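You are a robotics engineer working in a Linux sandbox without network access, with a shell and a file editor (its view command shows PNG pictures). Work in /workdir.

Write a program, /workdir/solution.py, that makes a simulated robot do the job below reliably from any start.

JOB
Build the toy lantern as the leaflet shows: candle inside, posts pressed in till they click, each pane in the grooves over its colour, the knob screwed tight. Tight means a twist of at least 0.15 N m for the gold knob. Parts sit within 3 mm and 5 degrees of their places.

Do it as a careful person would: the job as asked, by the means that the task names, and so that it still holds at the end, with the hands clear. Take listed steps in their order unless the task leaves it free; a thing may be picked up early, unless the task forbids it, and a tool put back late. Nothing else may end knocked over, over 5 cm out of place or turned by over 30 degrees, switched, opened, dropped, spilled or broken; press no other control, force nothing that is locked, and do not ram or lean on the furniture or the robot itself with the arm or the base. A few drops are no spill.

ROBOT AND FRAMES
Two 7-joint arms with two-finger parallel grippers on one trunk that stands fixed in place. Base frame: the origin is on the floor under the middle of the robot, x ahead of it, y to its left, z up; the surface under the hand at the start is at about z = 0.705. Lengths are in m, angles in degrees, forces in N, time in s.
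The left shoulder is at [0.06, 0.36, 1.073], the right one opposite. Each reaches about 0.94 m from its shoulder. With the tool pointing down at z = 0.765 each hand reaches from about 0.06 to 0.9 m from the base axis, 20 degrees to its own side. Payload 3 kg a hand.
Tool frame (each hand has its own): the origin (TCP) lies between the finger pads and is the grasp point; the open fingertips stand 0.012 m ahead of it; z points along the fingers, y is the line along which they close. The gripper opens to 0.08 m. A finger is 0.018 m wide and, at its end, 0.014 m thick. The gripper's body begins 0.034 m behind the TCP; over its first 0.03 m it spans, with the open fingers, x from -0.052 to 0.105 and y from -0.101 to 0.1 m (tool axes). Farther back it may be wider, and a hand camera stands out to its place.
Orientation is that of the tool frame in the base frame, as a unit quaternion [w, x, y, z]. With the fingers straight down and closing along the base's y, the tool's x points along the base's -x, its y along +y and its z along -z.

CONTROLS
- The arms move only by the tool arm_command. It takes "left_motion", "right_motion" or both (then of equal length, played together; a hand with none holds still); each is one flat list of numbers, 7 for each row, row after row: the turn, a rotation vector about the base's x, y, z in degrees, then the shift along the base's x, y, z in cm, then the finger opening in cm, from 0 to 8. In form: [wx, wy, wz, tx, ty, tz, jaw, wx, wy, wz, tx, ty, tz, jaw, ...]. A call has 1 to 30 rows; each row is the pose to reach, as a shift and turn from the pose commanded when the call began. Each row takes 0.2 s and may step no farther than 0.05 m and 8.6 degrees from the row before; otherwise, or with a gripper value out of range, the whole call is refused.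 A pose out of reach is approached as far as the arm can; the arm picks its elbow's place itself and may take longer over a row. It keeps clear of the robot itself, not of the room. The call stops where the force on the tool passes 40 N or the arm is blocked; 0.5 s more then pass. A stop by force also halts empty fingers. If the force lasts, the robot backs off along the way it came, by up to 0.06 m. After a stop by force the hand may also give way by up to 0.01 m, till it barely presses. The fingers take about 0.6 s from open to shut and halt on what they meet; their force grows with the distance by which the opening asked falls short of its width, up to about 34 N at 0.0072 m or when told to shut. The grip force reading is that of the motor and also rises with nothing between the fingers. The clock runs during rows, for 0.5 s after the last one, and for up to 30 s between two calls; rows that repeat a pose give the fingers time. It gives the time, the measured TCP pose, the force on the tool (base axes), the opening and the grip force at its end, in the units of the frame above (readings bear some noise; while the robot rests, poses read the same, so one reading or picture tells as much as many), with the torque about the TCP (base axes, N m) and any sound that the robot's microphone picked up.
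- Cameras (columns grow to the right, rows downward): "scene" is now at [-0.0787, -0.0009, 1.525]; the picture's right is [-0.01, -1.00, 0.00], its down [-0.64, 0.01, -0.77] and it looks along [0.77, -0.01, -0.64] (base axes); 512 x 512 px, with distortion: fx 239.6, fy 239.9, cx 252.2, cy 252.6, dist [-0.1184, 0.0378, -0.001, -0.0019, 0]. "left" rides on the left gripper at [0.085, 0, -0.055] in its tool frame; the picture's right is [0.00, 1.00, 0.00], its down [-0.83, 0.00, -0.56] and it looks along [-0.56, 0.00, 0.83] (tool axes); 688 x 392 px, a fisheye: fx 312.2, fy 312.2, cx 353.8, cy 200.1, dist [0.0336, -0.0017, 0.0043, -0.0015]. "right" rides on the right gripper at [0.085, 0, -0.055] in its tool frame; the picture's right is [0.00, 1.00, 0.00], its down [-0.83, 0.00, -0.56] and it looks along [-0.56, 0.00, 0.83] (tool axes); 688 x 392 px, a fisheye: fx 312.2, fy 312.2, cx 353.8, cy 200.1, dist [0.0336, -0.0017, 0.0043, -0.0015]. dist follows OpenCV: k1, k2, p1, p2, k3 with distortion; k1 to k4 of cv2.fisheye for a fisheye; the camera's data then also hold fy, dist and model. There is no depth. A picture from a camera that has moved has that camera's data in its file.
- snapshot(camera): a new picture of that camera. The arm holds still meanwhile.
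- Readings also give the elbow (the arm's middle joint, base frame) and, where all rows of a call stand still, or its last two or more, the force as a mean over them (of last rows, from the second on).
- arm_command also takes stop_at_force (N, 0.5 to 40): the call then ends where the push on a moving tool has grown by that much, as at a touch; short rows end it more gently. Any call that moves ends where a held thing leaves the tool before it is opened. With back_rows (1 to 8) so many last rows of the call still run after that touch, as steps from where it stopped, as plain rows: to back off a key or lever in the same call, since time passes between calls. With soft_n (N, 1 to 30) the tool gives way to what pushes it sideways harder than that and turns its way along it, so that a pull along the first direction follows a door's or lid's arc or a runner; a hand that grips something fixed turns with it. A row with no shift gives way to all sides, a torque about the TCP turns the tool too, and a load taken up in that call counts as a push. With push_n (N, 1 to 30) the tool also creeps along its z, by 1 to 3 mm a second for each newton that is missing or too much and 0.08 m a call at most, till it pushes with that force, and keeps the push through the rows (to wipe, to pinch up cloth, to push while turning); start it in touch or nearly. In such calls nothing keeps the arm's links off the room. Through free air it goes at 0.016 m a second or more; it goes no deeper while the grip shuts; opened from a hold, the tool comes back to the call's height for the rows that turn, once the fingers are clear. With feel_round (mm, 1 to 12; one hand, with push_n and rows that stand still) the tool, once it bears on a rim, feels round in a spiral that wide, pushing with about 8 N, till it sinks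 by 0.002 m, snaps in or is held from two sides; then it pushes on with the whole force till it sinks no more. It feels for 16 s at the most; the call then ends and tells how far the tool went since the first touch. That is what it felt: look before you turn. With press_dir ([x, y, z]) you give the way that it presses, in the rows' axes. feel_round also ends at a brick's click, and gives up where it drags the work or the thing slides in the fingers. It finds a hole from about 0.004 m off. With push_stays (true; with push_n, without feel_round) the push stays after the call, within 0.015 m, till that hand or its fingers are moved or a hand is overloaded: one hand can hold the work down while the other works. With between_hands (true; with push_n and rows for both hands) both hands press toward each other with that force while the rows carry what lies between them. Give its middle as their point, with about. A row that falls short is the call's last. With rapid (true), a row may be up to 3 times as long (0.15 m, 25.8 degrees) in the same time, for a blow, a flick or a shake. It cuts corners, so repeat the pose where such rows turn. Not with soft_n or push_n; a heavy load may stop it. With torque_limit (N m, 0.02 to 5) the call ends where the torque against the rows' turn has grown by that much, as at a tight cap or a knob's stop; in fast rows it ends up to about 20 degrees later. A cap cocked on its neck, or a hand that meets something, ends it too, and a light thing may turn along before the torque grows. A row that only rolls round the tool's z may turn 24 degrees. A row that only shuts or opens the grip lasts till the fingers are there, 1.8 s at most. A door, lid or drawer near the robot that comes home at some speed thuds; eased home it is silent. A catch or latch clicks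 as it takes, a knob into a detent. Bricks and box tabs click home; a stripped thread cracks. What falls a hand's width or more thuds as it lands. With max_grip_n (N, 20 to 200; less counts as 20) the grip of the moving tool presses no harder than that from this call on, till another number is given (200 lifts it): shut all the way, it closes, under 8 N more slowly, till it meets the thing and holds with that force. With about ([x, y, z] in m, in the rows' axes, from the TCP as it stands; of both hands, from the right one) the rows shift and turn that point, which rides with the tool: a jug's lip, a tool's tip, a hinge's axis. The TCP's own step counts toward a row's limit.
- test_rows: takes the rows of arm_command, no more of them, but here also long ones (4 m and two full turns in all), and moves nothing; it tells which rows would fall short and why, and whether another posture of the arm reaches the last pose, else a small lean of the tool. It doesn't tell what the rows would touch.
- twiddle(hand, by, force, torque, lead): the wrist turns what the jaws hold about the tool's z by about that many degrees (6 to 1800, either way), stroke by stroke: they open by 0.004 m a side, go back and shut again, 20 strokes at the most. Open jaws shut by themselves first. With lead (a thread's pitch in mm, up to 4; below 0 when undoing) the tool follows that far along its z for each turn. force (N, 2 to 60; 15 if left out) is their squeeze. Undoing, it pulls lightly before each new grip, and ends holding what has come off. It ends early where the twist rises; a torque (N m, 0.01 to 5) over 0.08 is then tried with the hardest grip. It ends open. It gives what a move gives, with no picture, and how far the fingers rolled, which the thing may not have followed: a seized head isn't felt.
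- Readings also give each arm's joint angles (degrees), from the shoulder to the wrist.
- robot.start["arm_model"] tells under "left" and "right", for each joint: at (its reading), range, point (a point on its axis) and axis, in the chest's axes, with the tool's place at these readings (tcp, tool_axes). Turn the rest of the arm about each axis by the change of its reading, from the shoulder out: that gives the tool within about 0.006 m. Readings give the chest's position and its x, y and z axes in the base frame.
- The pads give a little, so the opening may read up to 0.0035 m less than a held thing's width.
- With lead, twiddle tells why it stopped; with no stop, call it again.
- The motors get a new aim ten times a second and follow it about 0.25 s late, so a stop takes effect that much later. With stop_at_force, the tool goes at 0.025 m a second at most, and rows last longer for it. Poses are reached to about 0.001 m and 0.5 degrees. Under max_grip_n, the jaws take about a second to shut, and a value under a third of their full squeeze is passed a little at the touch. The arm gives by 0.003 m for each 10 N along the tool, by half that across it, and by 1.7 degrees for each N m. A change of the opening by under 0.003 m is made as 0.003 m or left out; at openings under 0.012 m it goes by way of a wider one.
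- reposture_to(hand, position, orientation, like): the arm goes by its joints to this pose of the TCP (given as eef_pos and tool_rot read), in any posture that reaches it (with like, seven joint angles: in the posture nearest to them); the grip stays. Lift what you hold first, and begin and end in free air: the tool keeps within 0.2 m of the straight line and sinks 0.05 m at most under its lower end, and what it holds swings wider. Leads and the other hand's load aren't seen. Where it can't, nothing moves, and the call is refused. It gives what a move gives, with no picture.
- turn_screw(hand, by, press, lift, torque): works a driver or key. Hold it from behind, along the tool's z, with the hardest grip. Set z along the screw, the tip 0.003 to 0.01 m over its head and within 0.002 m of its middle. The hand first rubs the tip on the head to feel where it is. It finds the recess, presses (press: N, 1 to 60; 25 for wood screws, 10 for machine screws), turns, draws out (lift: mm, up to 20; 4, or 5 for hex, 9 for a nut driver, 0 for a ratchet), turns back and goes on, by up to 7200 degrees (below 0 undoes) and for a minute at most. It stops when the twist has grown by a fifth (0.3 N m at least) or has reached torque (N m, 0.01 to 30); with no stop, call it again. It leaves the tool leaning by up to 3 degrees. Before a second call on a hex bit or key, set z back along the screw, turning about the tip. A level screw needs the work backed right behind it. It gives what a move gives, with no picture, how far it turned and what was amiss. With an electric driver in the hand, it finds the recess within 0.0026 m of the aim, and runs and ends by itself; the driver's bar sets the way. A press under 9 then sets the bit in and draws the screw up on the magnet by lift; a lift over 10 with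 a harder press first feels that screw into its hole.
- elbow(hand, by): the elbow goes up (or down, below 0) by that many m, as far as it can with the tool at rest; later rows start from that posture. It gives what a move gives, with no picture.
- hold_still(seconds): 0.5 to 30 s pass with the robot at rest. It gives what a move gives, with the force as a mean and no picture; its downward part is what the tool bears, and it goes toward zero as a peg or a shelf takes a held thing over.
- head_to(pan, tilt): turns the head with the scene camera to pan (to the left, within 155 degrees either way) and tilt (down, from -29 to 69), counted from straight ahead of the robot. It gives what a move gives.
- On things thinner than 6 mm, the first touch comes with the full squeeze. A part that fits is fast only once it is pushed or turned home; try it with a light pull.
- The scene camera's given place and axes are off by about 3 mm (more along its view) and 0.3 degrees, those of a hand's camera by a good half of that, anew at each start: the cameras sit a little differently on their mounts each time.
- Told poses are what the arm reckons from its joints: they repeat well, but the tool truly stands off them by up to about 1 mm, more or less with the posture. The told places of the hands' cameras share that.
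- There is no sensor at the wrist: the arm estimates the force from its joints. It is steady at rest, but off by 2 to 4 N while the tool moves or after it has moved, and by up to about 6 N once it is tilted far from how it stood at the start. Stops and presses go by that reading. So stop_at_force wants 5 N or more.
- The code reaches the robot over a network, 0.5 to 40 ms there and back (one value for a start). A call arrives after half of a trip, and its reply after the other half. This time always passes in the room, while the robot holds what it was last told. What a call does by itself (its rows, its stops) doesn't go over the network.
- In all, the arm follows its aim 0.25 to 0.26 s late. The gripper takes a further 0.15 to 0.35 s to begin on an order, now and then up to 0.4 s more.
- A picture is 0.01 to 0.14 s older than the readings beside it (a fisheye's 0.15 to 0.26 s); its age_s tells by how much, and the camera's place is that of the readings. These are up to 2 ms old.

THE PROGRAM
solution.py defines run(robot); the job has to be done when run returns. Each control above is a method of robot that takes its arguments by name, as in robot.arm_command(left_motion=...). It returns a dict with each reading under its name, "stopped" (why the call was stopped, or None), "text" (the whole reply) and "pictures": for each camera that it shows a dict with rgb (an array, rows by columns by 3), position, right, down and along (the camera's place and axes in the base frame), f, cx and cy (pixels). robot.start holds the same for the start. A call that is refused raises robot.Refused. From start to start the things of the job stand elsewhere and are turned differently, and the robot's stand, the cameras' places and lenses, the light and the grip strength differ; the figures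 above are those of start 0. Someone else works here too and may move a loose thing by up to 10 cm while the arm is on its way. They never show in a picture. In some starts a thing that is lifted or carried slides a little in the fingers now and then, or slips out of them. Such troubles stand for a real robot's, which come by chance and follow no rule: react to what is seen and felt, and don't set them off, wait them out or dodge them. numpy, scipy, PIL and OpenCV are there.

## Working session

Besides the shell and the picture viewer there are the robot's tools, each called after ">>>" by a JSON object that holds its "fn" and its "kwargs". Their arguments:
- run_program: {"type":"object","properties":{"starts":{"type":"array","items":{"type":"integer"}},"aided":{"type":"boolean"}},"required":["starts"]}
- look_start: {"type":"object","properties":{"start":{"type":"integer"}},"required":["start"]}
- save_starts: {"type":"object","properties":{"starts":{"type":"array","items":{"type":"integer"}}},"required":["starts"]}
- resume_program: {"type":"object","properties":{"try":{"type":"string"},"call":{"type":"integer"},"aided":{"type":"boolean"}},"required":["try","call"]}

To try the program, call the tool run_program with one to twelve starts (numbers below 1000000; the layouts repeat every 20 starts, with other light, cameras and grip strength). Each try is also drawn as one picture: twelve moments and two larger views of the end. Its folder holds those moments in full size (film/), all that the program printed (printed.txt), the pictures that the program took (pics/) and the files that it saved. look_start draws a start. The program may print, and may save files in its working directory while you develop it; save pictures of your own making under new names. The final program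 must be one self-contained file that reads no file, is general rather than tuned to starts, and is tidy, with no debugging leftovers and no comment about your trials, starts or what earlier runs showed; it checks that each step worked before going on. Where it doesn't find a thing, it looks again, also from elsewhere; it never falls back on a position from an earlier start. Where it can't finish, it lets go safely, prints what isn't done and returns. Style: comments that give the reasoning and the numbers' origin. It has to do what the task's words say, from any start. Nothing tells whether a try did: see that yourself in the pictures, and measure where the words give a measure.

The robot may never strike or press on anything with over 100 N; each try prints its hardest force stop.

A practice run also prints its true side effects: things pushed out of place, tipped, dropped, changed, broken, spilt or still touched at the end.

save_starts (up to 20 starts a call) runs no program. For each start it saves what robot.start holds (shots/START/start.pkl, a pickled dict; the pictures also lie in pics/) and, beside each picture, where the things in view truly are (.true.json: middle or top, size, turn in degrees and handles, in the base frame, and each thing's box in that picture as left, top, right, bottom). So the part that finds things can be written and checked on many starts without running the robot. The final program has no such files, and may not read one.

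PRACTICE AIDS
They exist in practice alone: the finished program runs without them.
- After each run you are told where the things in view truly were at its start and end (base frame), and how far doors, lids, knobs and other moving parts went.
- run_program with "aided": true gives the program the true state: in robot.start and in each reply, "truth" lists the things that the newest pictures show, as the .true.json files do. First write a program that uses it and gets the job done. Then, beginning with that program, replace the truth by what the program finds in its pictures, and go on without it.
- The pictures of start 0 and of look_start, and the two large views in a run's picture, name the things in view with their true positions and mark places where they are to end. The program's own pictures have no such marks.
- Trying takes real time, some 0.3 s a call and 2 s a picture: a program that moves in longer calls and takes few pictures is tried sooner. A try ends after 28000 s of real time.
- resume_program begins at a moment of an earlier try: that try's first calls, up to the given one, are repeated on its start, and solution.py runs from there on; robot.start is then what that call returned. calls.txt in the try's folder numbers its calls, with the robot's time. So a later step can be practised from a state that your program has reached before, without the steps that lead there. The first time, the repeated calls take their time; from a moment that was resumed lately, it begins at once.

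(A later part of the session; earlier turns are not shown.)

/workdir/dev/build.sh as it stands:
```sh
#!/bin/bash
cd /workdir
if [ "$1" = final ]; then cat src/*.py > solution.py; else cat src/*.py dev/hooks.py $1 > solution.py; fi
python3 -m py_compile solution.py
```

```bash
cd /workdir && sed -n 331,660p src/e_job.py
```

```text
            taker.jaw = grasp.opening
            over = at_height(grasp.tool(), part.heights().max() + 32 * MM)
            aside = pose(over[:3, 3] + 30 * MM * UP, turn(z=-30 * taker.side * (kind in PANES)) @ over[:3, :3])
            self.park(taker, height=aside[2, 3])
            views = self.pictures(taker, [aside, over])
            # The giver's pads hold it square, but it may have swung or slid between them.
            closing = np.abs(giver.grip[1, :3])
            part.place, share = fit(kind.shape, part.place, views, (*(3 - 2 * closing), *(0.3 + 2.7 * closing)),
                                    others=placed(fingers(giver.width), giver.now))
            if len(views) == 2 and share > 0.4 and self.grip(taker, grasp):
                opening, giver.holds = giver.holds.opening, None
                giver.set_jaw(opening)
                giver.go(giver.now @ pose(-0.08 * UP), step=0.02)
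                part.place = self.spare_place(taker)
                return taker
            taker.rise(0.06)
        return None

    def spare_place(self, hand):
        """A clear place near the lantern, where this hand can set its part down should it have to."""
        scene, part, relief = self.scene, hand.holds.part, self.scene.relief()
        over = at_height(pose(scene.base[:3, 3], part.place[:3, :3]), TRAY_Z + 2 * MM - part.kind.points[:, 2].min())
        places = [shifted(over, radius * turn(z=yaw)[:, 0]) for radius in (0.16, 0.22) for yaw in range(0, 360, 15)]
        return min(places, key=lambda each: (not scene.on_table(each[:3, 3], scene.base[:3, 3]),
                                             relief.room(carry(each, part.kind.points)) != 16,
                                             trouble(hand, each @ inverse(hand.grip), hand.holds, relief)))

    def put_back(self, hand):
        """Set the part down where it was taken, so that it stands straight again."""
        part = hand.holds.part
        print(f"The {part.kind.name} is put back.")
        self.travel(hand, shifted(part.place @ inverse(hand.grip), (SLIDE + 20 * MM) * UP))
        if part.kind is POST and part.upright():  # its hole in the rack has to be found like a socket
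            self.see_grip(hand, hand.look())
            self.enter(hand, part.place @ inverse(hand.grip))
        hand.sink(shifted(part.place @ inverse(hand.grip), -2 * MM * UP), 8)
        self.let_go(hand)
        self.scene.loose.append(part)

    def let_go(self, hand):
        """Open in two steps, so as not to flick the part, and draw the fingers off it."""
        grasp, hand.holds = hand.holds, None
        hand.set_jaw(min(hand.width + 5 * MM, 0.08))
        hand.set_jaw(grasp.opening)
        hand.rise(max(grasp.kind.top - grasp.kind.grasp, 0) + 22 * MM, rest=SETTLE)

    # ------------------------------------------------------------ putting in

    def aim(self, hand, place):
        """Bring the part over its seat, measuring the lantern and the grip on the way.

        Returns the tool's pose with the part seated, or None if it can't get there as it is held."""
        kind, scene = hand.holds.kind, self.scene
        broad = kind is ROOF  # it hides what lies under it, so it is held aside at first
        for _ in range(5):
            cost, chosen = self.choose_seat(hand, hand.holds, hand.grip, place, scene.relief())
            if cost == np.inf:
                break

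            def seated():
                return scene.base @ chosen @ inverse(hand.grip)

            high = backed(seated(), self.cruise(hand, seated()))
            aside = high[:3, 1] * np.sign(-high[:3, 1] @ hand.outward(high))
            views = self.pictures(hand, [hand.eased(shifted(high, 0.16 * broad * aside))])
            if not views:
                hand.avoid(high)
                continue
            self.see_grip(hand, views[0])
            if not self.see_lantern(views[0], scene.lantern, 6, hand.load()):
                self.find_lantern()
                continue
            hover = shifted(seated(), (kind.entry + SLIDE) * UP)
            above = at_height(hover, max(hover[2, 3], hand.now[2, 3]))
            if not (hand.reaches(above, seated()) and hand.go(above, hover, rest=SETTLE)):
                hand.avoid(hover)
                continue
            view = hand.look()
            self.see_grip(hand, view)
            if broad or self.see_lantern(view, scene.lantern, 2, hand.load()):
                return seated()
        return None

    def enter(self, hand, seated):
        """Start the part into its hole or grooves or onto the rod, feeling for it if it is blocked."""
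        kind, rim = hand.holds.kind, seated[2, 3] + hand.holds.kind.entry
        hand.clicked, self.turned = False, 0
        over = at_height(seated, rim + 2.5 * MM)
        # The joints settle up to 0.5 mm off, so the aim is mended just over the rim.
        free = hand.sink(over, 8, rest=2) and (apart(hand.now, over) < 0.4 * MM or hand.sink(over, rest=2))
        if free:
            hand.sink(at_height(seated, rim - min(kind.entry + 3 * MM, 14 * MM)))
        touch = hand.now[2, 3]
        if touch > rim + 6 * MM:  # it has slid in the fingers, and feeling round would only twist it there
            return False
        # The knob's thread stops it 3.5 mm down the rod, too little to tell without feeling round.
        entered = max(rim - {KNOB: 2, POST: 6}.get(kind, 3) * MM, touch - 2.8 * MM)
        if (touch > entered or kind is KNOB) and not hand.clicked:
            hand.play([hand.now] * 3, push_n=8, feel_round=3)
        return hand.clicked or hand.now[2, 3] <= entered

    def press_home(self, hand, seated):
        """Take a part that has entered the rest of the way down. Tells whether it may be let go."""
        kind = hand.holds.kind
        if kind is KNOB:
            self.start_thread(hand, seated)
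            return True
        end = seated[2, 3] + (kind.short or -3 * MM)
        if hand.now[2, 3] > end + 5 * MM and not hand.clicked:
            hand.sink(at_height(hand.now, end), 8)
        if kind is POST:
            for force in (12, 20, 30):
                if not hand.clicked:
                    hand.play([hand.now] * 8, push_n=force)
            return hand.clicked
        if hand.now[2, 3] > end + 5 * MM:
            hand.play([hand.now] * 10, push_n=10)
        return kind not in PANES or hand.now[2, 3] < end + kind.entry / 2  # else it may have missed a groove

    def holds_fast(self, hand, seated):
        """Draw the part back by 6 mm. If the lantern comes along with a post, or the roof with the knob,
        the part is in after all and is set down again."""
        kind, scene = hand.holds.kind, self.scene
        if kind is KNOB:
            self.start_thread(hand, seated)
        start = hand.now
        hand.unload()
        hand.go(shifted(start, 6 * MM * UP), step=4 * MM, rest=SETTLE)
        if kind not in (POST, KNOB):
            return False
        shape = scene.lantern if kind is POST else moved(ROOF.shape, seat(0, 0, 100))
        found, share = fit(shape, shifted(scene.base, 3 * MM * UP), [hand.look()], (2, 2, 4, 1, 1, 15), others=hand.load())
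        if (found @ inverse(scene.base) @ start)[2, 3] - start[2, 3] < 3 * MM and share > 0.4:
            return False
        hand.sink(shifted(start, -2 * MM * UP))
        return True

    def put_in(self, hand, place):
        """Some tries at getting the part home. If it won't go, it is put back to be taken anew.

        A post's foot finds its socket only from within its bevel, 1.5 mm. Farther off it sticks and the post
        swings between the pads, so the later tries aim a little farther from the camera, and nearer.
        A pane has one try: it is seen edge on, so that a swing can't be measured and mended."""
        for aside in {POST: (0, 1.5, -1.5), RED_PANE: (0,), YELLOW_PANE: (0,)}.get(hand.holds.kind, (0, 0)):
            seated = self.aim(hand, place)
            if seated is None:
                hand.avoid(hand.holds.tool(), 0.01)
                break
            seated = shifted(seated, aside * MM * np.cross(seated[:3, 1], UP))
            if (self.enter(hand, seated) and self.press_home(hand, seated)) or self.holds_fast(hand, seated):
                return True
        self.put_back(hand)
        return False

    def take_again(self, kind, place):
        """Grip, with the tool upright, a part that stands at this place in the lantern but isn't home."""
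        scene = self.scene
        part, relief = Part(kind, scene.base @ place), scene.relief()
        hand, grasp = min(((hand, grasp) for hand in self.hands for grasp in part.grasps() if grasp.lean == 0),
                          key=lambda each: trouble(each[0], each[1].tool(), each[1], relief))
        hand.jaw = grasp.opening
        self.travel(hand, at_height(grasp.tool(), part.heights().max() + 32 * MM))
        self.see_lantern(hand.look(), scene.lantern + moved(kind.shape, place), 3)
        part.place = scene.base @ place
        if not self.grip(hand, grasp):
            raise Slipped(hand)
        return hand

    # ------------------------------------------------------------ the knob

    def start_thread(self, hand, seated):
        """Centre the knob on the rod and give it a first 40 degrees."""
        hand.go(at_height(seated, hand.now[2, 3]), push_n=6)
        self.turned -= hand.roll(-40, 8, push_n=6)

    def screw(self, hand):
        """Run the knob down its thread in strokes of the wrist, and tighten it. Tells whether it is tight."""
        seated = np.array([*hand.now[:2, 3], BASE_Z + STEPS[-1][1][2, 3] + SCREW_GRASP])
        hand.twists.clear()  # their zero drifts with the arm's posture
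        while (free := TURNS * 360 - 25 - self.turned) > 5:
            if hand.stroke() < 35:
                self.regrip(hand, seated)
            self.turned += max(-hand.roll(-min(hand.stroke(), free), push_n=6), 5)
        while len(hand.twists) < 30:  # too few to tell that zero
            self.regrip(hand, seated)
        tight = self.tighten(hand, seated, np.median(hand.twists), next(self.pushes))
        hand.play([pose(hand.now[:3, 3], turn(z=3) @ hand.now[:3, :3])] * 6, push_n=6)  # take the strain off
        hand.unload()
        return tight

    def regrip(self, hand, seated):
        """Open, turn the wrist back as far as it goes and take the knob again."""
        middle = seated + max(TURNS - self.turned / 360, 0) * PITCH * UP
        hand.unload()
        knob, hand.holds = hand.holds, None
        hand.set_jaw(knob.opening)
        hand.go(tool_at(middle + 3 * MM * UP, hand.yaw(hand.now)))
        hand.roll(hand.middle + SWING - hand.yaw(hand.now))
        hand.go(tool_at(middle, hand.middle + SWING))
        hand.holds = knob
        hand.set_jaw(0)

    def tighten(self, hand, seated, zero, push):
        """Turn on in steps of 15 degrees till the knob resists, then of 2. Tells whether it held against TIGHT.

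        Each move shifts the twist's reading by chance, by some 0.085 N m, so the mean of eight or more
        must pass TIGHT by twice its own scatter. After 30 small steps the pads or the lantern are only
        slipping, which would walk the knob out of the fingers."""
        twists = []
        while self.turned < (TURNS + 2.5) * 360 and len(twists) < 30:
            if hand.now[2, 3] < seated[2] - 2 * MM or (hand.stroke() < 80 and not twists):  # the pads have slid down
                if twists:
                    break
                self.regrip(hand, seated)
            step = 2 if twists else 15
            hand.play([pose(hand.now[:3, 3], turn(z=-step * share) @ hand.now[:3, :3]) for share in (0.5, 1, 1)], push_n=push)
            self.turned += step
            twists.append(hand.twists[-1] - zero)
            if np.mean(twists) < 0.6 * TIGHT:  # it still runs freely
                twists = []
            if self.turned > TURNS * 360 + 35 and \
                    any(np.mean(twists[-n:]) > TIGHT + 2 * 0.085 / n ** 0.5 for n in range(8, len(twists) + 1)):
                return True
        return False

    # ------------------------------------------------------------ checking

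    def inspect(self, hand, kind, place):
        """How high the part stands over its seat, or None if it isn't there, seen from up to three sides."""
        scene = self.scene
        seat_now = scene.base @ place
        x, y = (seat_now - scene.base)[:2, 3]
        # A pane has been seen edge on so far: it is looked at from across the lantern.
        yaws = np.degrees(np.arctan2(y, x)) + np.array([-40, 40]) if kind in PANES else hand.middle + np.array([0, 90])
        height = max(seat_now[2, 3] + kind.top + 42 * MM, self.cruise(hand, tool_at(UP, 0)))
        liked = (hand.yaw(hand.now) + hand.middle) / 2
        tools = sorted((tool_at([*seat_now[:2, 3], height], yaw) for yaw in yaws), key=lambda each: abs(hand.yaw(each) - liked))
        for tool in [None] * bool(kind not in PANES and apart(hand.now, seat_now) < 30 * MM) + tools:
            for view in [hand.look()] if tool is None else self.pictures(hand, [tool]):
                self.see_lantern(view, scene.lantern + moved(kind.shape, place), 3)
                want, fits = scene.base @ place, []
                for gap in np.arange(0, kind.entry + MM, 7 * MM):
                    if not fits or fits[0][1] < 0.8:
                        fits.append(fit(kind.shape, shifted(want, gap * UP), [view], (0.5, 0.5, 3, 0.3, 0.3, 0.3),
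                                        others=scene.near(want)))
                found, share = max(fits, key=lambda each: each[1] + 0.1 * (each is fits[0]))
                if share > 0.5 and apart(found, want) < 3 * MM:
                    return found[2, 3] - want[2, 3]
        return 0.0 if kind is POST and hand.clicked else None  # the click tells enough

    def trace(self, hand, kind, place):
        """How high the part that the hand let go or lost stands over its seat, or None if it is elsewhere."""
        scene = self.scene
        near = apart(hand.now, scene.base @ place) < 30 * MM  # else it can't have dropped into its place
        gap = self.inspect(hand, kind, place) if near else None
        if gap is None:
            print(f"The {kind.name} is not seen in its place: looking for it.")
            self.look_again()
            if near and scene.lacks(kind):  # it may be the lantern that has shifted
                gap = self.inspect(hand, kind, place)
        return gap

    def work_on(self, hand, place, gap, spiral):
        """Press or screw on a part that was taken again so high over its seat. Tells whether that ended well."""
        if hand.holds.kind is KNOB:
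            self.turned = min(self.turned, (TURNS + 1.5 - gap / PITCH) * 360)  # the gap is known to 1.5 turns
            return self.screw(hand)
        hand.clicked = False
        hand.play([hand.now] * 3, push_n=10, feel_round=spiral)
        self.press_home(hand, self.scene.base @ place @ inverse(hand.grip))
        hand.unload()
        return True

    def build_in(self, kind, place):
        """Fetch a part of this kind, put it into its place and work on it, till it is seen to sit there."""
        gap, spirals = None, [3, 6, 9]
        for _ in range(9):
            try:
                if gap is None:
                    hand = self.fetch(kind, place)
                    if not self.put_in(hand, place):
                        continue
                    # A leaning hand can't screw: it lets go, and the knob is taken again.
                    done = kind is not KNOB or (tilt_of(hand.now) > 178 and self.screw(hand))
                else:
                    hand = self.take_again(kind, shifted(place, max(gap, 0) * UP))
                    done = self.work_on(hand, place, gap, spirals.pop(0))
                self.let_go(hand)
            except Slipped as slip:
                print(f"The {kind.name} slipped out of the fingers.")
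                hand, done = slip.args[0], kind not in (POST, KNOB)
                hand.clicked = False
                hand.set_jaw(min(kind.width + 18 * MM, 0.08))
            gap = self.trace(hand, kind, place)
            if gap is not None and done and gap < 2.5 * MM:
                self.scene.add(kind, place)
                return
            if gap is not None and (not spirals or (kind is KNOB and done)):
                break
        if gap is None:
            raise GiveUp(f"the {kind.name} doesn't stay in the fingers or won't go into its place")
        raise GiveUp(f"the {kind.name} is in its place, but " + ("won't go home" if done else "doesn't prove tight"))

    def build(self):
        self.begin()
        while self.scene.todo:
            self.build_in(*self.scene.next_step())

    def clear_away(self):
        """Put down what is still held, and take both hands away."""
        for hand in self.hands:
            with contextlib.suppress(FellShort, Slipped):
                if hand.holds:
                    self.put_back(hand)
            self.park(hand)


def run(robot):
    job = Job(robot)
    try:
        job.build()
        print("The lantern is built and its knob is tight.")
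    except (GiveUp, robot.Refused) as reason:
        missing = ", ".join(kind.name for kind, _ in job.scene.todo)
        print(f"Not finished: {reason}. Not built in: {missing}.")
    job.clear_away()
```

```bash
cd /workdir && dev/build.sh final && cp -r src old/src_053 && ls runs | grep ^053 && cat dev/hooks.py && cat dev/e10.py && cat dev/plan.py && cat dev/resume.py
```

```text
053_start550
053_start551
053_start552
053_start553
053_start554
053_start555
053_start556
053_start557
053_start558
053_start559


# ======== dev hooks
import time as _time, json as _json, sys as _sys
_log = open('log.txt', 'w')
_state = {'pic': 0, 'calls': -2, 'quiet': 0}
def LOG(*a):
    _log.write(' '.join(str(x) for x in a) + '\n'); _log.flush()
np.set_printoptions(suppress=True, linewidth=200)
def p6(T):
    R = T[:3, :3] if T[2, 2] > -0.5 else T[:3, :3] @ DOWN
    if abs(T[2, 1]) > .8: R = T[:3, :3] @ turn(x=-90)
    return '[' + ' '.join(f'{x:.1f}' for x in np.r_[T[:3, 3]*1000, turn_of(R @ turn(z=-yaw_of(R)))[:2], yaw_of(R)]) + ']'
_take_in = Hand.take_in
_known = ('t:', 'left_', 'right_', 'left joints', 'right joints', 'chest', 'head pan', 'stop')
_last = {}
_TN = {'candle': 'toy candle', 'post': 'lantern post', 'red pane': 'red picture pane', 'yellow pane': 'yellow picture pane', 'square roof': 'square lantern roof', 'bead': 'green lantern bead', 'round roof': 'round lantern roof', 'knob': 'gold knob'}
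def _take(self, reply):
    try:
        return _take_in(self, reply)
    finally:
        if reply is not _last.get(self.name):
            _last[self.name] = reply
            _state['calls'] += 1
            extra = [l for l in reply['text'].split('\n') if l and not l.startswith(_known)]
            tr = ''
            if self.holds and 'truth' in reply:
                c = [o for o in reply['truth'] if o['name'] == _TN[self.holds.kind.name]]
                if c:
                    o = min(c, key=lambda o: np.linalg.norm(np.array(o['centre']) - self.now[:3, 3]))
                    tr = f"T{np.round(carry(inverse(self.now), o['centre'])*1000).astype(int).tolist()} tilt {o['tilt']}"
            LOG(f"    c{_state['calls']} t{reply['t']:.0f}", self.name[0], p6(self.now), 'F', *reply[self.name+'_ft_force'], 'Tz', reply[self.name+'_torque'][2], 'w', round(self.width*1000, 1), (reply['stopped'] or '').split('; the comm')[0].replace('the force on the tool changed by as much as was asked','TOUCH').replace('stopped in ',''), extra or '', tr, 'G', reply[self.name+'_grip_force'], 'E', round(reply[self.name+'_elbow'][2]*100), 'J', *[round(x) for x in reply[self.name+'_joint angles']])
            if 'truth' in reply:
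                with open('truth.txt', 'a') as f: f.write(_json.dumps([_state['calls'], [(o['name'], o.get('centre'), o.get('yaw'), o.get('tilt')) for o in reply['truth']]]) + '\n')
Hand.take_in = _take
_reaches = Hand.reaches
def _rc(self, *t):
    test = self.robot.test_rows; box_ = []
    class R:
        Refused = self.robot.Refused
        def test_rows(_, **k): box_.append(test(**k)); return box_[0]
    robot, self.robot = self.robot, R()
    try: r = _reaches(self, *t)
    finally: self.robot = robot
    _state['calls'] += TESTS_COUNT
    if not r: LOG('   NOREACH', self.name, p6(t[-1]), box_[0]['text'][:230])
    return r
TESTS_COUNT = 1
Hand.reaches = _rc
_rp = Hand.reposture
def _rp2(self, t): LOG('   REPOSTURE', self.name); return _rp(self, t)
Hand.reposture = _rp2
_look = Hand.look
def _lk(self):
    v = _look(self); _state['pic'] += 1; _state['calls'] += 1; v.number = _state['pic']
    with open('views.txt', 'a') as f: f.write(_json.dumps([v.number, self.name, self.width, list(self.mount), _state['calls']]) + '\n')
    return v
Hand.look = _lk
_fit = fit
def fit(shape, guess, views, spread, *a, **k):
    r = _fit(shape, guess, views, spread, *a, **k)
    who = _sys._getframe(1).f_code.co_name
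    if not _state['quiet'] and who not in ('calibrate', '<listcomp>', 'refine', 'best_of'):
        LOG('   fit', who, [getattr(v, 'number', 0) for v in views], p6(r[0]), 'd', p6(inverse(guess) @ r[0]), f'{r[1]:.2f}')
        with open('fits.txt', 'a') as f: f.write(_json.dumps([who, [getattr(v, 'number', 0) for v in views], guess.tolist(), r[0].tolist(), r[1]]) + '\n')
    return r
_refine = refine
def refine(kind, guess, views, *a, **k):
    r = _refine(kind, guess, views, *a, **k)
    if not _state['quiet']: LOG('   refine', kind.name, [v.number for v in views], p6(r[0]), 'd', p6(inverse(guess) @ r[0]), f'{r[1]:.2f}')
    return r
import pickle as _pickle, base64 as _b64
_KINDS = {k.name: k for k in (CANDLE, POST, RED_PANE, YELLOW_PANE, ROOF, BEAD, ROUND_ROOF, KNOB)}
def _dump(job, name):
    s = job.scene
    d = dict(base=s.base, built=[i for i, st in enumerate(STEPS) if not any(st[1] is t[1] for t in s.todo)], loose=[(p.kind.name, p.place) for p in s.loose], trays={k: v[0][1] for k, v in s.trays.items()}, leaflet=[p for _, p in s.leaflet],
             hands=[dict(mount=h.mount, jaw=h.jaw, holds=h.holds and (h.holds.kind.name, h.holds.part.place), grip=h.grip) for h in job.hands])
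    with open('states.txt', 'a') as f: f.write(f"{_state['calls']} {name} {_b64.b64encode(_pickle.dumps(d)).decode()}\n")
def _restore(job, text):
    d = _pickle.loads(_b64.b64decode(text)); s = job.scene
    job.hands[0].look()
    s.first_views = [View(dict(p, rgb=cv2.imdecode(np.frombuffer(b, np.uint8), 1)[..., ::-1]), w, np.array(m)) for p, b, w, m in _pickle.loads(_b64.b64decode(_FIRST))]
    s.base = d['base']
    for i in (range(d['built']) if isinstance(d['built'], int) else d['built']): s.add(*STEPS[i])
    s.loose = [Part(_KINDS[n], p) for n, p in d['loose']]
    s.first_parts = [Part(_KINDS[n], p) for n, p in _pickle.loads(_b64.b64decode(_FIRST_STATE))['loose']]
    s.trays = {k: placed((PANE_TRAY, POST_TRAY)[k], v) for k, v in d['trays'].items()}
    s.leaflet = [(LEAFLET[0], p) for p in d.get('leaflet', [])]
    for h, e in zip(job.hands, d['hands']):
        h.mount, h.jaw, h.holds, h.grip = e['mount'], e['jaw'], e['holds'] and Grasp(Part(_KINDS[e['holds'][0]], e['holds'][1]), 0, 0, _KINDS[e['holds'][0]].grasp), e['grip']
def _wrap(cls, name, quiet=False, after=None):
    f = getattr(cls, name)
    def g(self, *a, **k):
        LOG('>', name, *[getattr(x, 'name', None) or getattr(getattr(x, 'kind', None), 'name', '') for x in a])
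        _state['quiet'] += quiet
        if name in ('build_in', 'aim', 'enter', 'screw'): _dump(self, name)
        try: r = f(self, *a, **k)
        finally: _state['quiet'] -= quiet
        if isinstance(r, (bool, np.bool_, float, str)) or after or name == 'inspect': LOG('<', name, round(r*1000, 1) if isinstance(r, float) else r if isinstance(r, (bool, np.bool_, str)) else '', after(self) if after else '')
        return r
    setattr(cls, name, g)
_wrap(Scene, 'find_lantern', True, lambda s: p6(s.base) if s.base is not None else '')
_wrap(Scene, 'find_leaflet', True, lambda s: p6(s.leaflet[0][1]) if s.leaflet else 'NONE')
_wrap(Scene, 'find_parts', True, lambda s: ' '.join(p.kind.name + p6(p.place) + ('' if p.upright() else 'FALLEN') for p in s.loose) + f' trays {len(s.trays)}')
for _n in [n for n, v in vars(Job).items() if callable(v) and not n.startswith('_') and not isinstance(v, staticmethod) and n not in ('cruise', 'travel', 'fly', 'park', 'see_lantern', 'see_grip', 'tighten', 'pictures', 'choose_grasp', 'choose_seat', 'put_in', 'look_again', 'start_thread', 'hover', 'spare_place')]:
    _wrap(Job, _n)
_calibrate = calibrate
def calibrate(hand, *a):
    r = _calibrate(hand, *a); LOG('   calibrated', hand.name, p6(r[0]), round(r[1], 2), np.round(hand.mount * [1e3, 1e3, 1e3, 1, 1, 1], 2)); return r

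# whole job with forced drops (each step with chance CHANCE[kind], once)
import random
CHANCE = {'candle': .3, 'post': .5, 'red pane': .6, 'yellow pane': .6, 'square roof': .3, 'bead': .3, 'round roof': .3, 'knob': .4}
_aim2 = Job.aim
_seen, _rng = set(), []
def _aim_drop(job, hand, place):
    if not _rng: _rng.append(random.Random(int(abs(job.scene.base[0, 3]) * 1e7)))
    rng = _rng[0]
    if id(place) not in _seen:
        _seen.add(id(place))
        if rng.random() < CHANCE[hand.holds.kind.name]:
            other = job.hands[hand is job.hands[0]]; job.park(other)
            target = job.scene.base @ place @ inverse(hand.grip)
            z = job.cruise(hand, hand.now)
            way = [at_height(hand.now, z), hand.eased(at_height(pose(target[:3, 3], hand.now[:3, :3]), z))]
            poses = hand.line(hand.now, way[0], 0.04); up = len(poses); poses += hand.line(way[0], way[1], 0.04)
            k = rng.randrange(1, up + 2) if rng.random() < 0.9 else rng.randrange(2, len(poses))
            poses = poses[:k + 4][:30]
            rows = []
            for i, each in enumerate(poses):
                rows += [*turn_of(each[:3, :3] @ hand.now[:3, :3].T), *(100 * (each[:3, 3] - hand.now[:3, 3])), 100 * min(hand.width + 0.008, 0.08) if i >= k - 1 else 0]
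            LOG('DROP', hand.holds.kind.name, 'at row', k, 'of', up)
            hand.take_in(hand.robot.arm_command(**{hand.name + '_motion': [round(float(v), 4) for v in rows]}))
            hand.set_jaw(0)
    return _aim2(job, hand, place)
Job.aim = _aim_drop
# exec this: offline Job from a run's saved state
exec(open('/workdir/dev/vis.py').read())
import base64,types
KN={k.name:k for k in (CANDLE, POST, RED_PANE, YELLOW_PANE, ROOF, BEAD, ROUND_ROOF, KNOB)}
def offline(run,index=-1):
    d=pickle.loads(base64.b64decode([l.split() for l in open(f'/workdir/runs/{run}/states.txt') if ' build_in ' in l[:30]][index][2]))
    st=pickle.load(open(glob.glob('/workdir/shots/*/start.pkl')[0],'rb'))
    job=Job(types.SimpleNamespace(start=st)); s=job.scene; s.base=d['base']
    for i in d['built']: s.add(*STEPS[i])
    s.loose=[Part(KN[n],p) for n,p in d['loose']]; s.trays={k: placed((PANE_TRAY, POST_TRAY)[k], v) for k, v in d['trays'].items()}
    s.leaflet=[(LEAFLET[0],p) for p in d.get('leaflet',[])]
    return job
def lying(kind,x,y,z,yaw):
    "pose as logged by p6 for a part on its side (origin, yaw)"
    return pose(np.array([x,y,z])*MM,turn(z=yaw)@turn(x=90))
# usage: resume.py run call  -> builds solution.py that goes on from the state saved at that call (build_in states)
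import sys,subprocess
run,call=sys.argv[1:3]
L=[l.split() for l in open(f'/workdir/runs/{run}/states.txt')]
print([(l[0],l[1]) for l in L if l[1]=='build_in'])
l=[l for l in L if l[0]==call][0]
extra=open(sys.argv[3]).read() if len(sys.argv)>3 else ''
import glob,json,pickle,base64,io,os,numpy as np
from PIL import Image
d=f'/workdir/runs/{run}'; views=[json.loads(x) for x in open(d+'/views.txt')]; M={v[1]:v[3] for v in views}
fs=[f for f in sorted(glob.glob(d+'/pics/*.png'),key=lambda f:int(os.path.basename(f).split('_')[0])) if not os.path.basename(f).startswith('000')]
P=[]
for v,f in list(zip(views,fs))[:8]:
    b=io.BytesIO(); Image.open(f).convert('RGB').save(b,'JPEG',quality=95,subsampling=0); P.append((json.load(open(f[:-4]+'.json')),b.getvalue(),v[2],M[v[1]]))
first=[x for x in L if x[1]=='build_in'][0][2]
extra=f"_FIRST = {base64.b64encode(pickle.dumps(P)).decode()!r}\n_FIRST_STATE = {first!r}\n"+extra
open('/workdir/dev/r.py','w').write(f"\nJob.begin = lambda self: _restore(self, {l[2]!r})\n_STATE = {l[2]!r}\n"+extra)
subprocess.run(['/workdir/dev/build.sh','dev/r.py'])
```

```bash
cd /workdir && cat dev/crop.py dev/vis.py dev/story.py; for r in 551 554 557 556 559 555; do echo == $r; tail -n 6 runs/053_start$r/printed.txt | cut -c1-200; done
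```

```text
# crop.py out.png RUN:x,y,z[:lastview] ... -> best survey view near the end, cropped round that point
exec(open('/workdir/dev/vis.py').read())
ims=[]
for a in sys.argv[2:]:
    run,p,*l=a.split(':'); p=np.array(eval(p)); n=int(l[0]) if l else len(open(f'/workdir/runs/{run}/views.txt').readlines())
    V=[v for v in runviews(run,range(n-11,n+1)).values() if not v.hidden(p[None],())[0] and v.eye[2]>1.0] 
    v=min(V,key=lambda v:np.linalg.norm(v.project(p)-[344,130]))
    # rectified top view at the point's height: x up, y left
    s=np.linspace(.13,-.13,390); g=np.dstack(np.meshgrid(p[0]+s,p[1]+s,[p[2]],indexing='ij')).reshape(390,390,3)
    im=np.clip(sample(v.rgb,v.project(g))**.8*150,0,255).astype(np.uint8); cv2.putText(im,run[-12:],(4,14),0,.5,(255,255,255)); ims.append(im)
save(sys.argv[1],ims,4)
import sys,glob,pickle,json,os
import numpy as np, cv2
from PIL import Image
G={}
src=''.join(open(f).read() for f in sorted(glob.glob('/workdir/src/*.py')))
exec(compile(src,'src_all','exec'),globals())
def loadpic(f):
    if f.endswith('.pkl'): return list(pickle.load(open(f,'rb'))['pictures'].values())[0]
    p=json.load(open(f[:-4]+'.json')); p['rgb']=np.array(Image.open(f).convert('RGB')); return p
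def overlay(view,things,scale=2,crop=True,gain=130,hand=False,pad=25,edges=False,size=None):
    im=np.clip(view.rgb**0.8*gain,0,255).astype(np.uint8)
    P=[]
    for shape,place in things+([([p for p,_ in view.hand[1:]],view.tool)] if hand else []):
        for pc in shape:
            pts,px,n=outline(view,pc,place,2.0)
            hid=view.hidden(carry(place,pts),[(o,place) for o in shape if o is not pc],pc.colour) if pc.colour!='hand' else np.zeros(len(px),bool)
            P.append((px,hid))
    allp=np.concatenate([p for p,h in P])
    x0,y0,x1,y1=0,0,im.shape[1],im.shape[0]
    if crop:
        x0,y0=np.maximum(allp.min(0)-pad,0).astype(int); x1,y1=np.minimum(allp.max(0)+pad,[x1,y1]).astype(int)
    if size: scale=size/max(x1-x0,y1-y0)
    im=cv2.resize(im[y0:y1,x0:x1],None,fx=scale,fy=scale,interpolation=cv2.INTER_CUBIC)
    for px,hid in P:
        for p,h in zip(px,hid):
            q=((p-[x0,y0]+.5)*scale-.5)
            if abs(q).max()<5000: cv2.circle(im,(int(q[0]*16),int(q[1]*16)),14 if not h else 6,(0,255,255) if not h else (0,0,255),-1,cv2.LINE_AA,4)
    return im[::-1,::-1]
def save(f,ims,cols=2):
    h=max(i.shape[0] for i in ims); w=max(i.shape[1] for i in ims)
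    o=np.zeros((h*((len(ims)+cols-1)//cols),w*cols,3),np.uint8)
    for n,i in enumerate(ims): o[h*(n//cols):h*(n//cols)+i.shape[0],w*(n%cols):w*(n%cols)+i.shape[1]]=i
    Image.fromarray(o).save(f)
def p6(T): return np.round(np.r_[T[:3,3]*1000,turn_of(T[:3,:3]@turn(z=-yaw_of(T)))[:2],yaw_of(T)],2)
np.set_printoptions(suppress=True,linewidth=200)
def runviews(run,nums=None):
    d=glob.glob(f'/workdir/runs/{run}*')[0] if not os.path.isdir(run) else run
    fs=[f for f in sorted(glob.glob(d+'/pics/*.png'),key=lambda f:int(os.path.basename(f).split('_')[0])) if not os.path.basename(f).startswith('000')]
    out={}
    for l,f in zip(open(d+'/views.txt'),fs):
        n,h,w,m=json.loads(l)[:4]
        if nums is None or n in nums: out[n]=View(loadpic(f),w,np.array(m))
    return out
# story.py RUN..: the steps in which something was dropped
import sys,re
for run in sys.argv[1:]:
    print('==',run)
    for s in open(f'/workdir/runs/{run}/log.txt').read().split('> build_in ')[1:]:
        if 'DROP' not in s and '> survey' not in s: continue
        name=s.split('\n')[0].strip(); out=[]
        for l in s.split('\n'):
            if l.startswith('DROP'): out.append('DROP'+l.split('row')[1])
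            elif l.startswith('< find_parts'):
                f=[m for m in re.findall(r'([a-z ]+\[[^]]*\](?:FALLEN)?)',l[12:]) if m.strip().startswith(name) and ('FALLEN' in m or name not in ('post','red pane','yellow pane'))]
                out.append('found'+(''.join(m[m.index('['):] for m in f) or ' -'))
            elif l.startswith('<') and (' False' in l or 'inspect' in l or 'holds_fast' in l): out.append(l[2:].strip())
            elif re.match(r'> (hand_on|put_back|take_again|sight|shove|drag_clear)',l): out.append(' '.join(l[2:].split()[:2]))
            elif 'out of reach' in l: out.append('REACH')
            elif 'passed its limit' in l: out.append('FORCE')
            elif 'first touch' in l: out.append('FEEL')
        print(' ',name+':',' | '.join(out)[:900])
== 551
Looking for the post again.
There is no room to grip the post: it is drawn clear.
Looking for the post again.
There is no room to grip the post: it is drawn clear.
Looking for the post again.
Not finished: no post could be found and picked up. Not built in: post, red pane, red pane, yellow pane, yellow pane, square roof, bead, round roof, knob.
== 554
Looking for the post again.
There is no room to grip the post: it is drawn clear.
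Looking for the post again.
There is no room to grip the post: it is drawn clear.
Looking for the post again.
Not finished: no post could be found and picked up. Not built in: post, red pane, red pane, yellow pane, yellow pane, square roof, bead, round roof, knob.
== 557
Looking for the red pane again.
There is no room to grip the red pane: it is drawn clear.
Looking for the red pane again.
There is no room to grip the red pane: it is drawn clear.
Looking for the red pane again.
Not finished: no red pane could be found and picked up. Not built in: red pane, square roof, bead, round roof, knob.
== 556
Looking for the knob again.
There is no room to grip the knob: it is drawn clear.
Looking for the knob again.
There is no room to grip the knob: it is drawn clear.
Looking for the knob again.
Not finished: no knob could be found and picked up. Not built in: knob.
== 559
Looking for the knob again.
There is no room to grip the knob: it is drawn clear.
Looking for the knob again.
There is no room to grip the knob: it is drawn clear.
Looking for the knob again.
Not finished: no knob could be found and picked up. Not built in: knob.
== 555
Looking for the candle again.
Looking for the candle again.
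Looking for the candle again.
Looking for the candle again.
Looking for the candle again.
Not finished: no candle could be found and picked up. Not built in: candle, post, post, post, post, red pane, red pane, yellow pane, yellow pane, square roof, bead, round roof, knob.
```

```bash
cd /workdir && python3 dev/crop.py /tmp/c.png 053_start551:0.607,0.011,.714 053_start554:0.621,-0.02,.714 053_start557:0.694,-0.114,.72 053_start556:0.414,0.01,.716 053_start559:0.631,-0.165,.722 053_start555:0.46,-0.114,.747; for r in 551 554 557 556 559; do echo == $r; awk '/> build_in/{n++} {a[n]=a[n] "\n" $0} END{print a[n]}' runs/053_start$r/log.txt | grep -E '^(> drag|< find_parts|< find_lan|> sight|< sight|> grip|< grip|DROP|   refine)' | cut -c1-140 | sed -n 1,12p; done
```

```text
== 551
> drag_clear post 
> sight left post
< sight True 
< find_lantern True [609.7 -85.4 728.4 0.0 0.0 -42.5]
< find_parts True post[672.6 -28.8 713.8 -0.0 -0.0 -129.3]FALLEN red pane[628.9 -311.7 709.7 0.0 2.1 89.7] red pane[508.6 -311.6 709.3 0.0 2
   refine post [91, 92, 93] [673.4 -26.6 713.8 -0.0 -0.0 -126.4] d [-2.2 0.0 0.8 0.0 2.9 0.0] 0.57
> drag_clear post 
> sight left post
< sight True 
< find_lantern True [609.5 -85.0 729.4 0.0 0.0 -42.4]
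< find_parts True post[700.4 -21.0 714.2 -0.7 0.7 -124.5]FALLEN red pane[628.5 -312.6 709.7 -0.0 2.1 90.4] red pane[508.1 -311.8 709.2 0.0 2
   refine post [102, 103, 104] [700.1 -20.1 713.8 -0.0 -0.0 -124.4] d [-0.6 -0.4 0.9 0.2 0.2 -1.0] 0.73
== 554
> drag_clear post 
> sight left post
< sight True 
< find_lantern True [618.5 -113.9 728.7 0.0 0.0 -42.1]
< find_parts True post[588.1 -3.6 713.8 0.0 0.0 68.9]FALLEN red pane[629.8 -308.7 709.7 -0.0 1.5 90.3] red pane[509.2 -309.7 709.4 -0.0 2.1 
   refine post [122, 123, 124] [587.9 -3.6 713.8 0.0 0.0 69.1] d [-0.0 0.0 -0.2 0.0 0.3 0.0] 0.47
> drag_clear post 
> sight right post
< sight True 
< find_lantern True [619.1 -113.9 729.1 0.0 0.0 -42.2]
< find_parts True post[584.6 0.9 713.8 0.0 0.0 69.5]FALLEN red pane[510.1 -309.7 709.4 -0.0 1.8 90.1] red pane[630.5 -309.2 709.2 -0.0 1.4 9
   refine post [133, 134, 135] [584.1 0.6 713.8 0.0 0.0 69.8] d [-0.4 0.0 -0.3 0.0 0.3 0.0] 0.52
== 557
> drag_clear red pane 
< find_lantern True [606.0 -67.2 729.4 0.0 0.0 -56.5]
< find_parts True red pane[653.5 -142.5 721.9 20.2 13.8 123.3]FALLEN square roof[477.6 -389.6 710.4 0.0 0.0 -2.8] bead[430.5 114.1 710.3 0.0
   refine red pane [123, 124, 125] [653.3 -142.1 721.8 19.0 12.9 123.4] d [0.3 -0.3 0.0 -0.2 0.1 -1.4] 0.89
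> drag_clear red pane 
< find_lantern True [606.0 -67.2 729.1 0.0 0.0 -56.5]
< find_parts True red pane[735.1 -88.2 720.9 20.3 13.7 -56.0]FALLEN square roof[477.7 -391.3 707.3 0.0 0.0 -2.7] bead[430.5 114.5 710.3 0.0 
   refine red pane [134, 135, 136] [735.0 -88.0 721.3 18.7 12.7 -56.6] d [-0.4 0.3 -0.1 0.0 -0.6 1.8] 0.88
> drag_clear red pane 
< find_lantern True [605.9 -67.2 729.0 0.0 0.0 -56.5]
< find_parts True red pane[653.4 -142.2 721.8 19.2 13.2 123.2]FALLEN square roof[477.5 -389.5 710.1 0.0 0.0 -2.8] bead[430.6 114.6 710.3 0.0
   refine red pane [145, 146, 147] [653.3 -142.0 722.0 18.7 12.9 123.2] d [0.3 0.2 0.0 0.0 0.0 -0.6] 0.86
== 556
> sight left knob
   refine knob [174] [338.7 71.1 705.0 0.0 0.0 0.0] d [0.6 -0.0 -0.1 0.0 0.0 0.0] 0.93
   refine knob [174, 175] [339.2 71.3 705.3 0.0 0.0 0.0] d [0.5 0.2 0.3 0.0 0.0 0.0] 0.78
< sight True 
> grip left knob
< grip True 
DROP knob at row 6 of 6
< find_lantern True [487.2 36.1 730.5 0.0 0.0 -80.6]
< find_parts True knob[413.2 9.9 709.6 0.0 0.0 0.0] trays 2
> drag_clear knob 
< find_lantern True [487.3 36.1 730.3 0.0 0.0 -80.7]
< find_parts True knob[413.6 10.8 705.2 0.0 0.0 0.0] trays 2
== 559
> sight right knob
   refine knob [186] [517.3 169.1 710.0 0.0 0.0 0.0] d [0.1 -0.0 -0.0 0.0 0.0 0.0] 0.93
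   refine knob [186, 187] [517.3 169.2 709.9 0.0 0.0 0.0] d [0.0 0.1 -0.1 0.0 0.0 0.0] 0.79
< sight True 
> grip right knob
< grip False 
< find_lantern True [717.6 -76.9 729.7 0.0 0.0 7.3]
< find_parts True knob[520.4 169.4 710.0 0.0 0.0 0.0] trays 2
> sight left knob
   refine knob [196] [521.3 167.1 705.0 0.0 0.0 0.0] d [0.9 -2.3 -5.0 0.0 0.0 0.0] 0.85
   refine knob [196, 197] [519.8 169.1 710.3 0.0 0.0 0.0] d [-1.6 2.0 5.3 0.0 0.0 0.0] 0.73
   refine knob [197, 198] [519.8 169.1 710.4 0.0 0.0 0.0] d [0.1 0.1 0.1 0.0 0.0 0.0] 0.65
```

View /tmp/c.png

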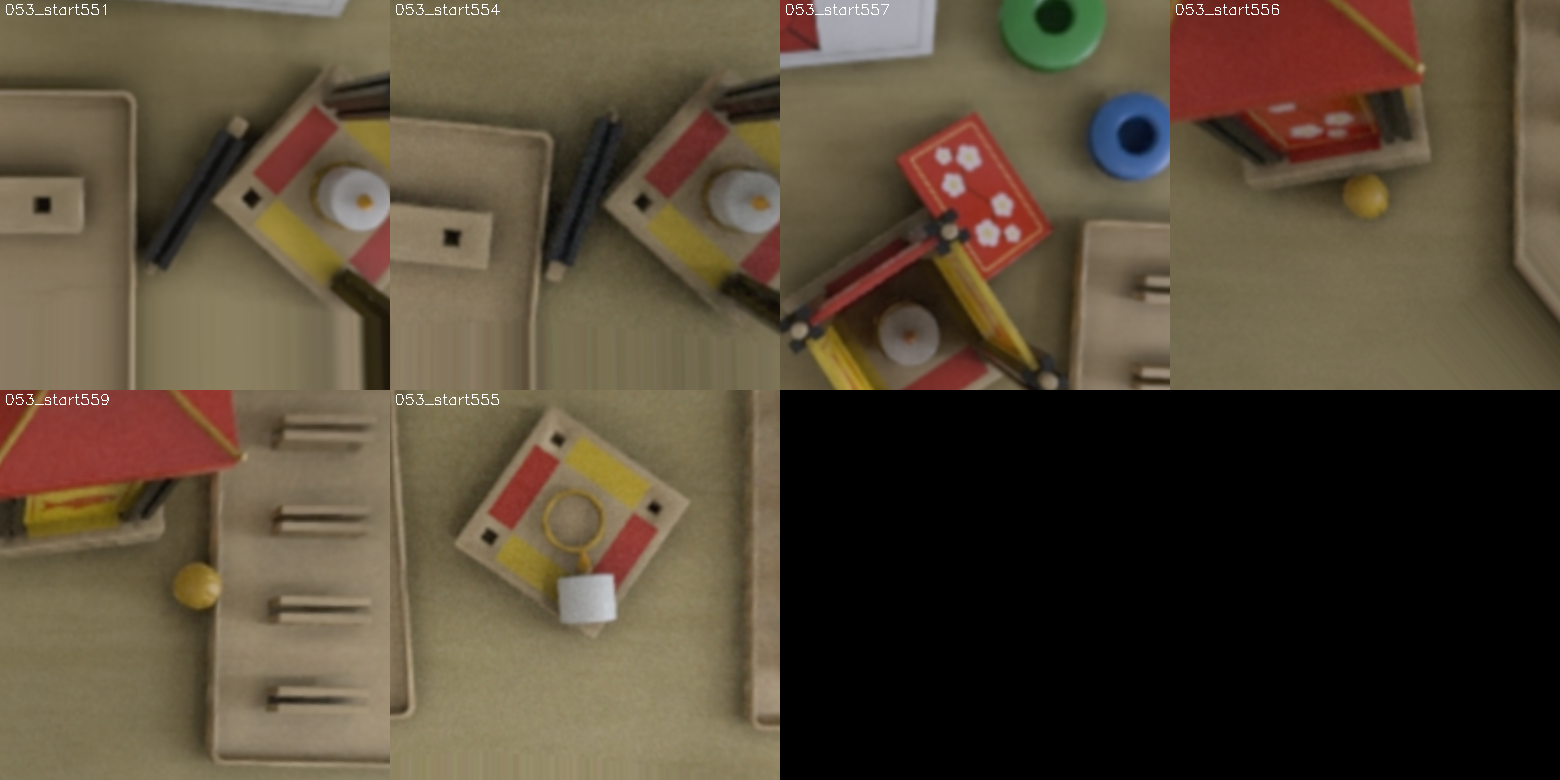

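```bash
cd /workdir && for r in 551 554; do echo == $r; awk '/> build_in/{n++} {a[n]=a[n] "\n" $0} END{print a[n]}' runs/053_start$r/log.txt | awk '/> drag_clear/{k++} k>=1 && k<=3' | grep -vE 'fit|survey|find_' | sed -E 's/ G [0-9.]+ E.*//' | awk '/> sight/{p=1} /> study/{p=0} p' | cut -c1-150 | grep -E 'sight|\[[0-9. -]+ 7[0-9][0-9]\.[0-9] ' | head -30; awk '/> build_in/{n++} {a[n]=a[n] "\n" $0} END{print a[n]}' runs/053_start$r/log.txt | grep -E '^(   refine|> drag|> grip|< grip)' | cut -c1-90 | tr '\n' '|' | sed 's/   refine post//g; s/\[[0-9, ]*\] //g; s/ d \[[^|]*|/|/g'; echo; done
```

```text
== 551
> sight left post
    c381 t589 l [642.9 15.3 763.2 0.2 -0.3 -30.0] F 0.0 2.4 0.2 Tz -0.21 w 2.9   
< sight True 
    c382 t600 l [644.4 15.5 746.6 0.2 -0.3 -30.0] F -0.3 1.2 0.3 Tz -0.04 w 2.9 row 11 (left hand): TOUCH  
    c383 t601 l [645.1 16.1 746.0 0.4 -0.5 -30.0] F -0.2 2.6 7.4 Tz 0.0 w 3.1   
    c384 t602 l [641.2 12.2 746.8 0.2 -0.4 -30.0] F 4.6 0.7 9.3 Tz -0.14 w 3.1   
    c385 t603 l [638.7 12.7 759.1 0.3 -0.2 -30.0] F 1.3 0.8 -1.2 Tz -0.31 w 2.9   
> sight left post
    c427 t681 l [632.9 3.2 749.6 -0.1 0.2 -119.7] F 0.2 0.5 -1.6 Tz -0.06 w 2.2   
< sight True 
    c428 t691 l [634.0 3.2 735.5 -0.2 0.0 -120.3] F -1.8 1.0 0.7 Tz 0.03 w 2.2 row 10 (left hand): TOUCH  
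    c429 t692 l [633.9 3.1 735.4 -0.2 0.0 -120.3] F -5.2 2.7 9.4 Tz 0.04 w 2.2   
    c430 t694 l [642.9 4.1 735.0 -0.2 0.1 -120.3] F -3.9 0.7 5.7 Tz -0.14 w 1.9   
    c431 t695 l [652.0 6.6 735.2 -0.4 0.2 -120.3] F -3.5 0.5 5.3 Tz -0.05 w 2.2   
    c432 t696 l [661.6 9.9 735.3 -0.2 0.1 -120.3] F -3.6 0.9 9.2 Tz -0.09 w 2.2   
    c433 t697 l [662.3 10.8 745.8 -0.1 0.2 -120.3] F -0.1 1.6 1.0 Tz -0.16 w 2.2   
> sight left post
    c477 t778 l [658.9 7.9 750.2 0.1 -0.3 -60.0] F 0.0 0.8 -0.7 Tz -0.09 w 3.8   
< sight True 
    c478 t788 l [659.7 8.4 735.2 0.1 0.1 -60.0] F -0.4 1.9 0.7 Tz 0.01 w 3.8 row 10 (left hand): TOUCH  
    c479 t789 l [659.8 8.3 735.2 0.0 0.0 -60.0] F -2.3 3.3 6.1 Tz -0.01 w 3.8   
    c480 t790 l [655.6 6.5 735.5 0.1 -0.2 -60.0] F 4.5 2.5 6.4 Tz -0.01 w 3.6   
    c481 t791 l [649.9 5.2 735.5 0.0 -0.2 -60.0] F 4.8 0.7 4.9 Tz -0.1 w 3.6   
    c482 t792 l [647.5 5.1 746.6 0.1 0.1 -60.0] F -0.3 -0.3 -1.1 Tz -0.13 w 3.8   
> drag_clear post | [673.4 -26.6 713.8 -0.0 -0.0 -126.4]|> drag_clear post | [700.1 -20.1 713.8 -0.0 -0.0 -124.4]|> drag_clear post | [688.6 -23.2 713.8 -0.0 -0.0 -124.2]|   refine red pane [509.4 -311.2 710.6 -0.3 1.5 89.7]|   refine yellow pane [449.8 -310.6 710.3 0.1 1.5 89.6]|> drag_clear post | [675.9 -20.1 713.8 -0.0 -0.0 -124.2]|   refine yellow pane [450.2 -310.0 710.4 0.4 1.5 89.4]|> drag_clear post | [667.7 -20.5 713.8 -0.0 -0.0 -124.4]|> drag_clear post | [655.9 -16.0 713.8 -0.0 -0.0 -124.4]|   refine red pane [744.8 19.0 712.0 0.0 0.0 84.1]|   refine yellow pane [451.1 -309.0 712.3 0.2 1.0 89.6]|> drag_clear post | [658.4 -12.4 713.8 -0.0 -0.0 -122.3]|> drag_clear post | [655.1 -9.0 713.8 -0.0 -0.0 -121.8]|> drag_clear post | [647.4 -14.3 713.8 -0.0 -0.0 -121.8]|   refine red pane [510.8 -308.3 711.9 -0.1 1.6 89.7]|   refine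 yellow pane [458.0 -264.5 732.1 31.0 -3.1 -85.8]|> drag_clear post | [647.2 -14.1 713.8 -0.0 -0.0 -121.7]|> drag_clear post | [647.3 -14.4 713.8 -0.0 -0.0 -121.8]|> drag_clear post | [647.3 -14.2 713.8 -0.0 -0.0 -121.8]|   refine red pane [511.6 -308.1 712.1 -0.2 1.2 89.9]|
== 554
> sight left post
    c498 t740 l [627.3 -59.7 773.5 0.1 0.2 -89.8] F -1.1 0.9 0.9 Tz -0.11 w 2.1   
< sight True 
    c499 t749 l [626.8 -59.1 759.4 0.0 0.0 -90.2] F -0.4 -0.7 0.3 Tz -0.14 w 2.1 row 10 (left hand): TOUCH  
    c500 t750 l [627.0 -59.3 759.3 0.0 0.0 -90.2] F -3.0 1.2 8.2 Tz -0.12 w 2.1   
    c501 t751 l [627.1 -49.1 759.4 0.0 0.0 -90.2] F -0.1 -2.6 5.6 Tz -0.1 w 2.1   
    c502 t752 l [627.2 -38.1 759.3 -0.2 0.0 -90.2] F -0.3 -3.3 6.3 Tz -0.14 w 2.1   
    c503 t754 l [627.0 -26.9 759.9 -0.2 0.2 -90.1] F -0.4 -1.1 7.9 Tz -0.19 w 2.1   
    c504 t755 l [626.8 -14.8 757.6 0.1 0.2 -90.2] F -0.4 1.0 2.6 Tz -0.16 w 2.1   
    c505 t756 l [626.8 -5.2 752.5 0.0 0.2 -90.2] F 0.1 -0.7 -0.5 Tz -0.11 w 2.1   
    c506 t757 l [626.6 -4.5 773.3 0.0 0.2 -90.2] F -0.3 -0.8 0.0 Tz -0.25 w 2.1   
> sight right post
    c547 t834 r [634.2 -21.7 749.1 -0.2 -0.2 90.3] F 1.1 0.6 0.6 Tz 0.2 w 3.3   
< sight True 
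    c548 t840 r [634.2 -21.8 735.2 0.2 -0.2 90.0] F 0.5 1.5 -0.2 Tz 0.15 w 3.3 row 10 (right hand): TOUCH  
    c549 t841 r [634.6 -21.7 735.1 0.1 -0.1 90.0] F -2.1 -1.2 8.1 Tz 0.15 w 3.6   
    c550 t842 r [629.9 -16.3 735.2 0.1 -0.2 90.1] F 1.5 -5.3 7.0 Tz 0.3 w 3.0   
    c551 t843 r [627.5 -15.4 745.4 0.2 -0.2 90.0] F 2.1 0.9 -1.7 Tz 0.04 w 3.3   
> sight right post
    c595 t921 r [630.9 -16.5 750.3 -0.1 -0.1 89.6] F 0.3 -0.1 0.4 Tz 0.18 w 2.1   
< sight True 
    c596 t926 r [631.4 -16.2 734.9 0.0 -0.2 90.1] F 0.6 0.7 1.8 Tz 0.13 w 2.1 row 10 (right hand): TOUCH  
    c597 t927 r [631.4 -16.1 734.9 0.1 -0.2 90.1] F 1.6 1.1 7.0 Tz 0.13 w 1.8   
    c598 t928 r [623.9 -18.4 735.4 0.2 -0.2 90.0] F 3.3 -0.2 7.4 Tz 0.13 w 1.5   
    c599 t929 r [622.0 -18.6 746.0 0.0 -0.2 90.1] F -0.1 1.0 -1.2 Tz 0.04 w 2.1   
> drag_clear post | [587.9 -3.6 713.8 0.0 0.0 69.1]|> drag_clear post | [584.1 0.6 713.8 0.0 0.0 69.8]|> drag_clear post | [574.9 -2.0 713.8 0.0 0.0 69.8]|   refine yellow pane [687.7 -602.5 741.0 -20.8 -0.1 90.2]|> drag_clear post | [574.9 -2.0 713.8 0.0 0.0 69.8]|> drag_clear post | [574.6 -1.6 713.8 0.0 0.0 69.9]|> drag_clear post | [574.7 -1.3 713.8 0.0 0.0 69.7]|> drag_clear post | [574.8 -1.7 713.8 0.0 0.0 69.8]|> drag_clear post | [574.6 -1.4 713.8 0.0 0.0 69.6]|   refine yellow pane [449.5 -310.3 709.2 -0.1 1.5 89.9]|> drag_clear post | [574.7 -3.3 713.8 0.0 0.0 69.6]|> drag_clear post | [574.7 -1.6 713.8 0.0 0.0 69.9]|> drag_clear post | [574.9 -1.6 713.8 0.0 0.0 69.7]|   refine yellow pane [449.5 -309.8 709.7 0.0 1.5 90.0]|
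```

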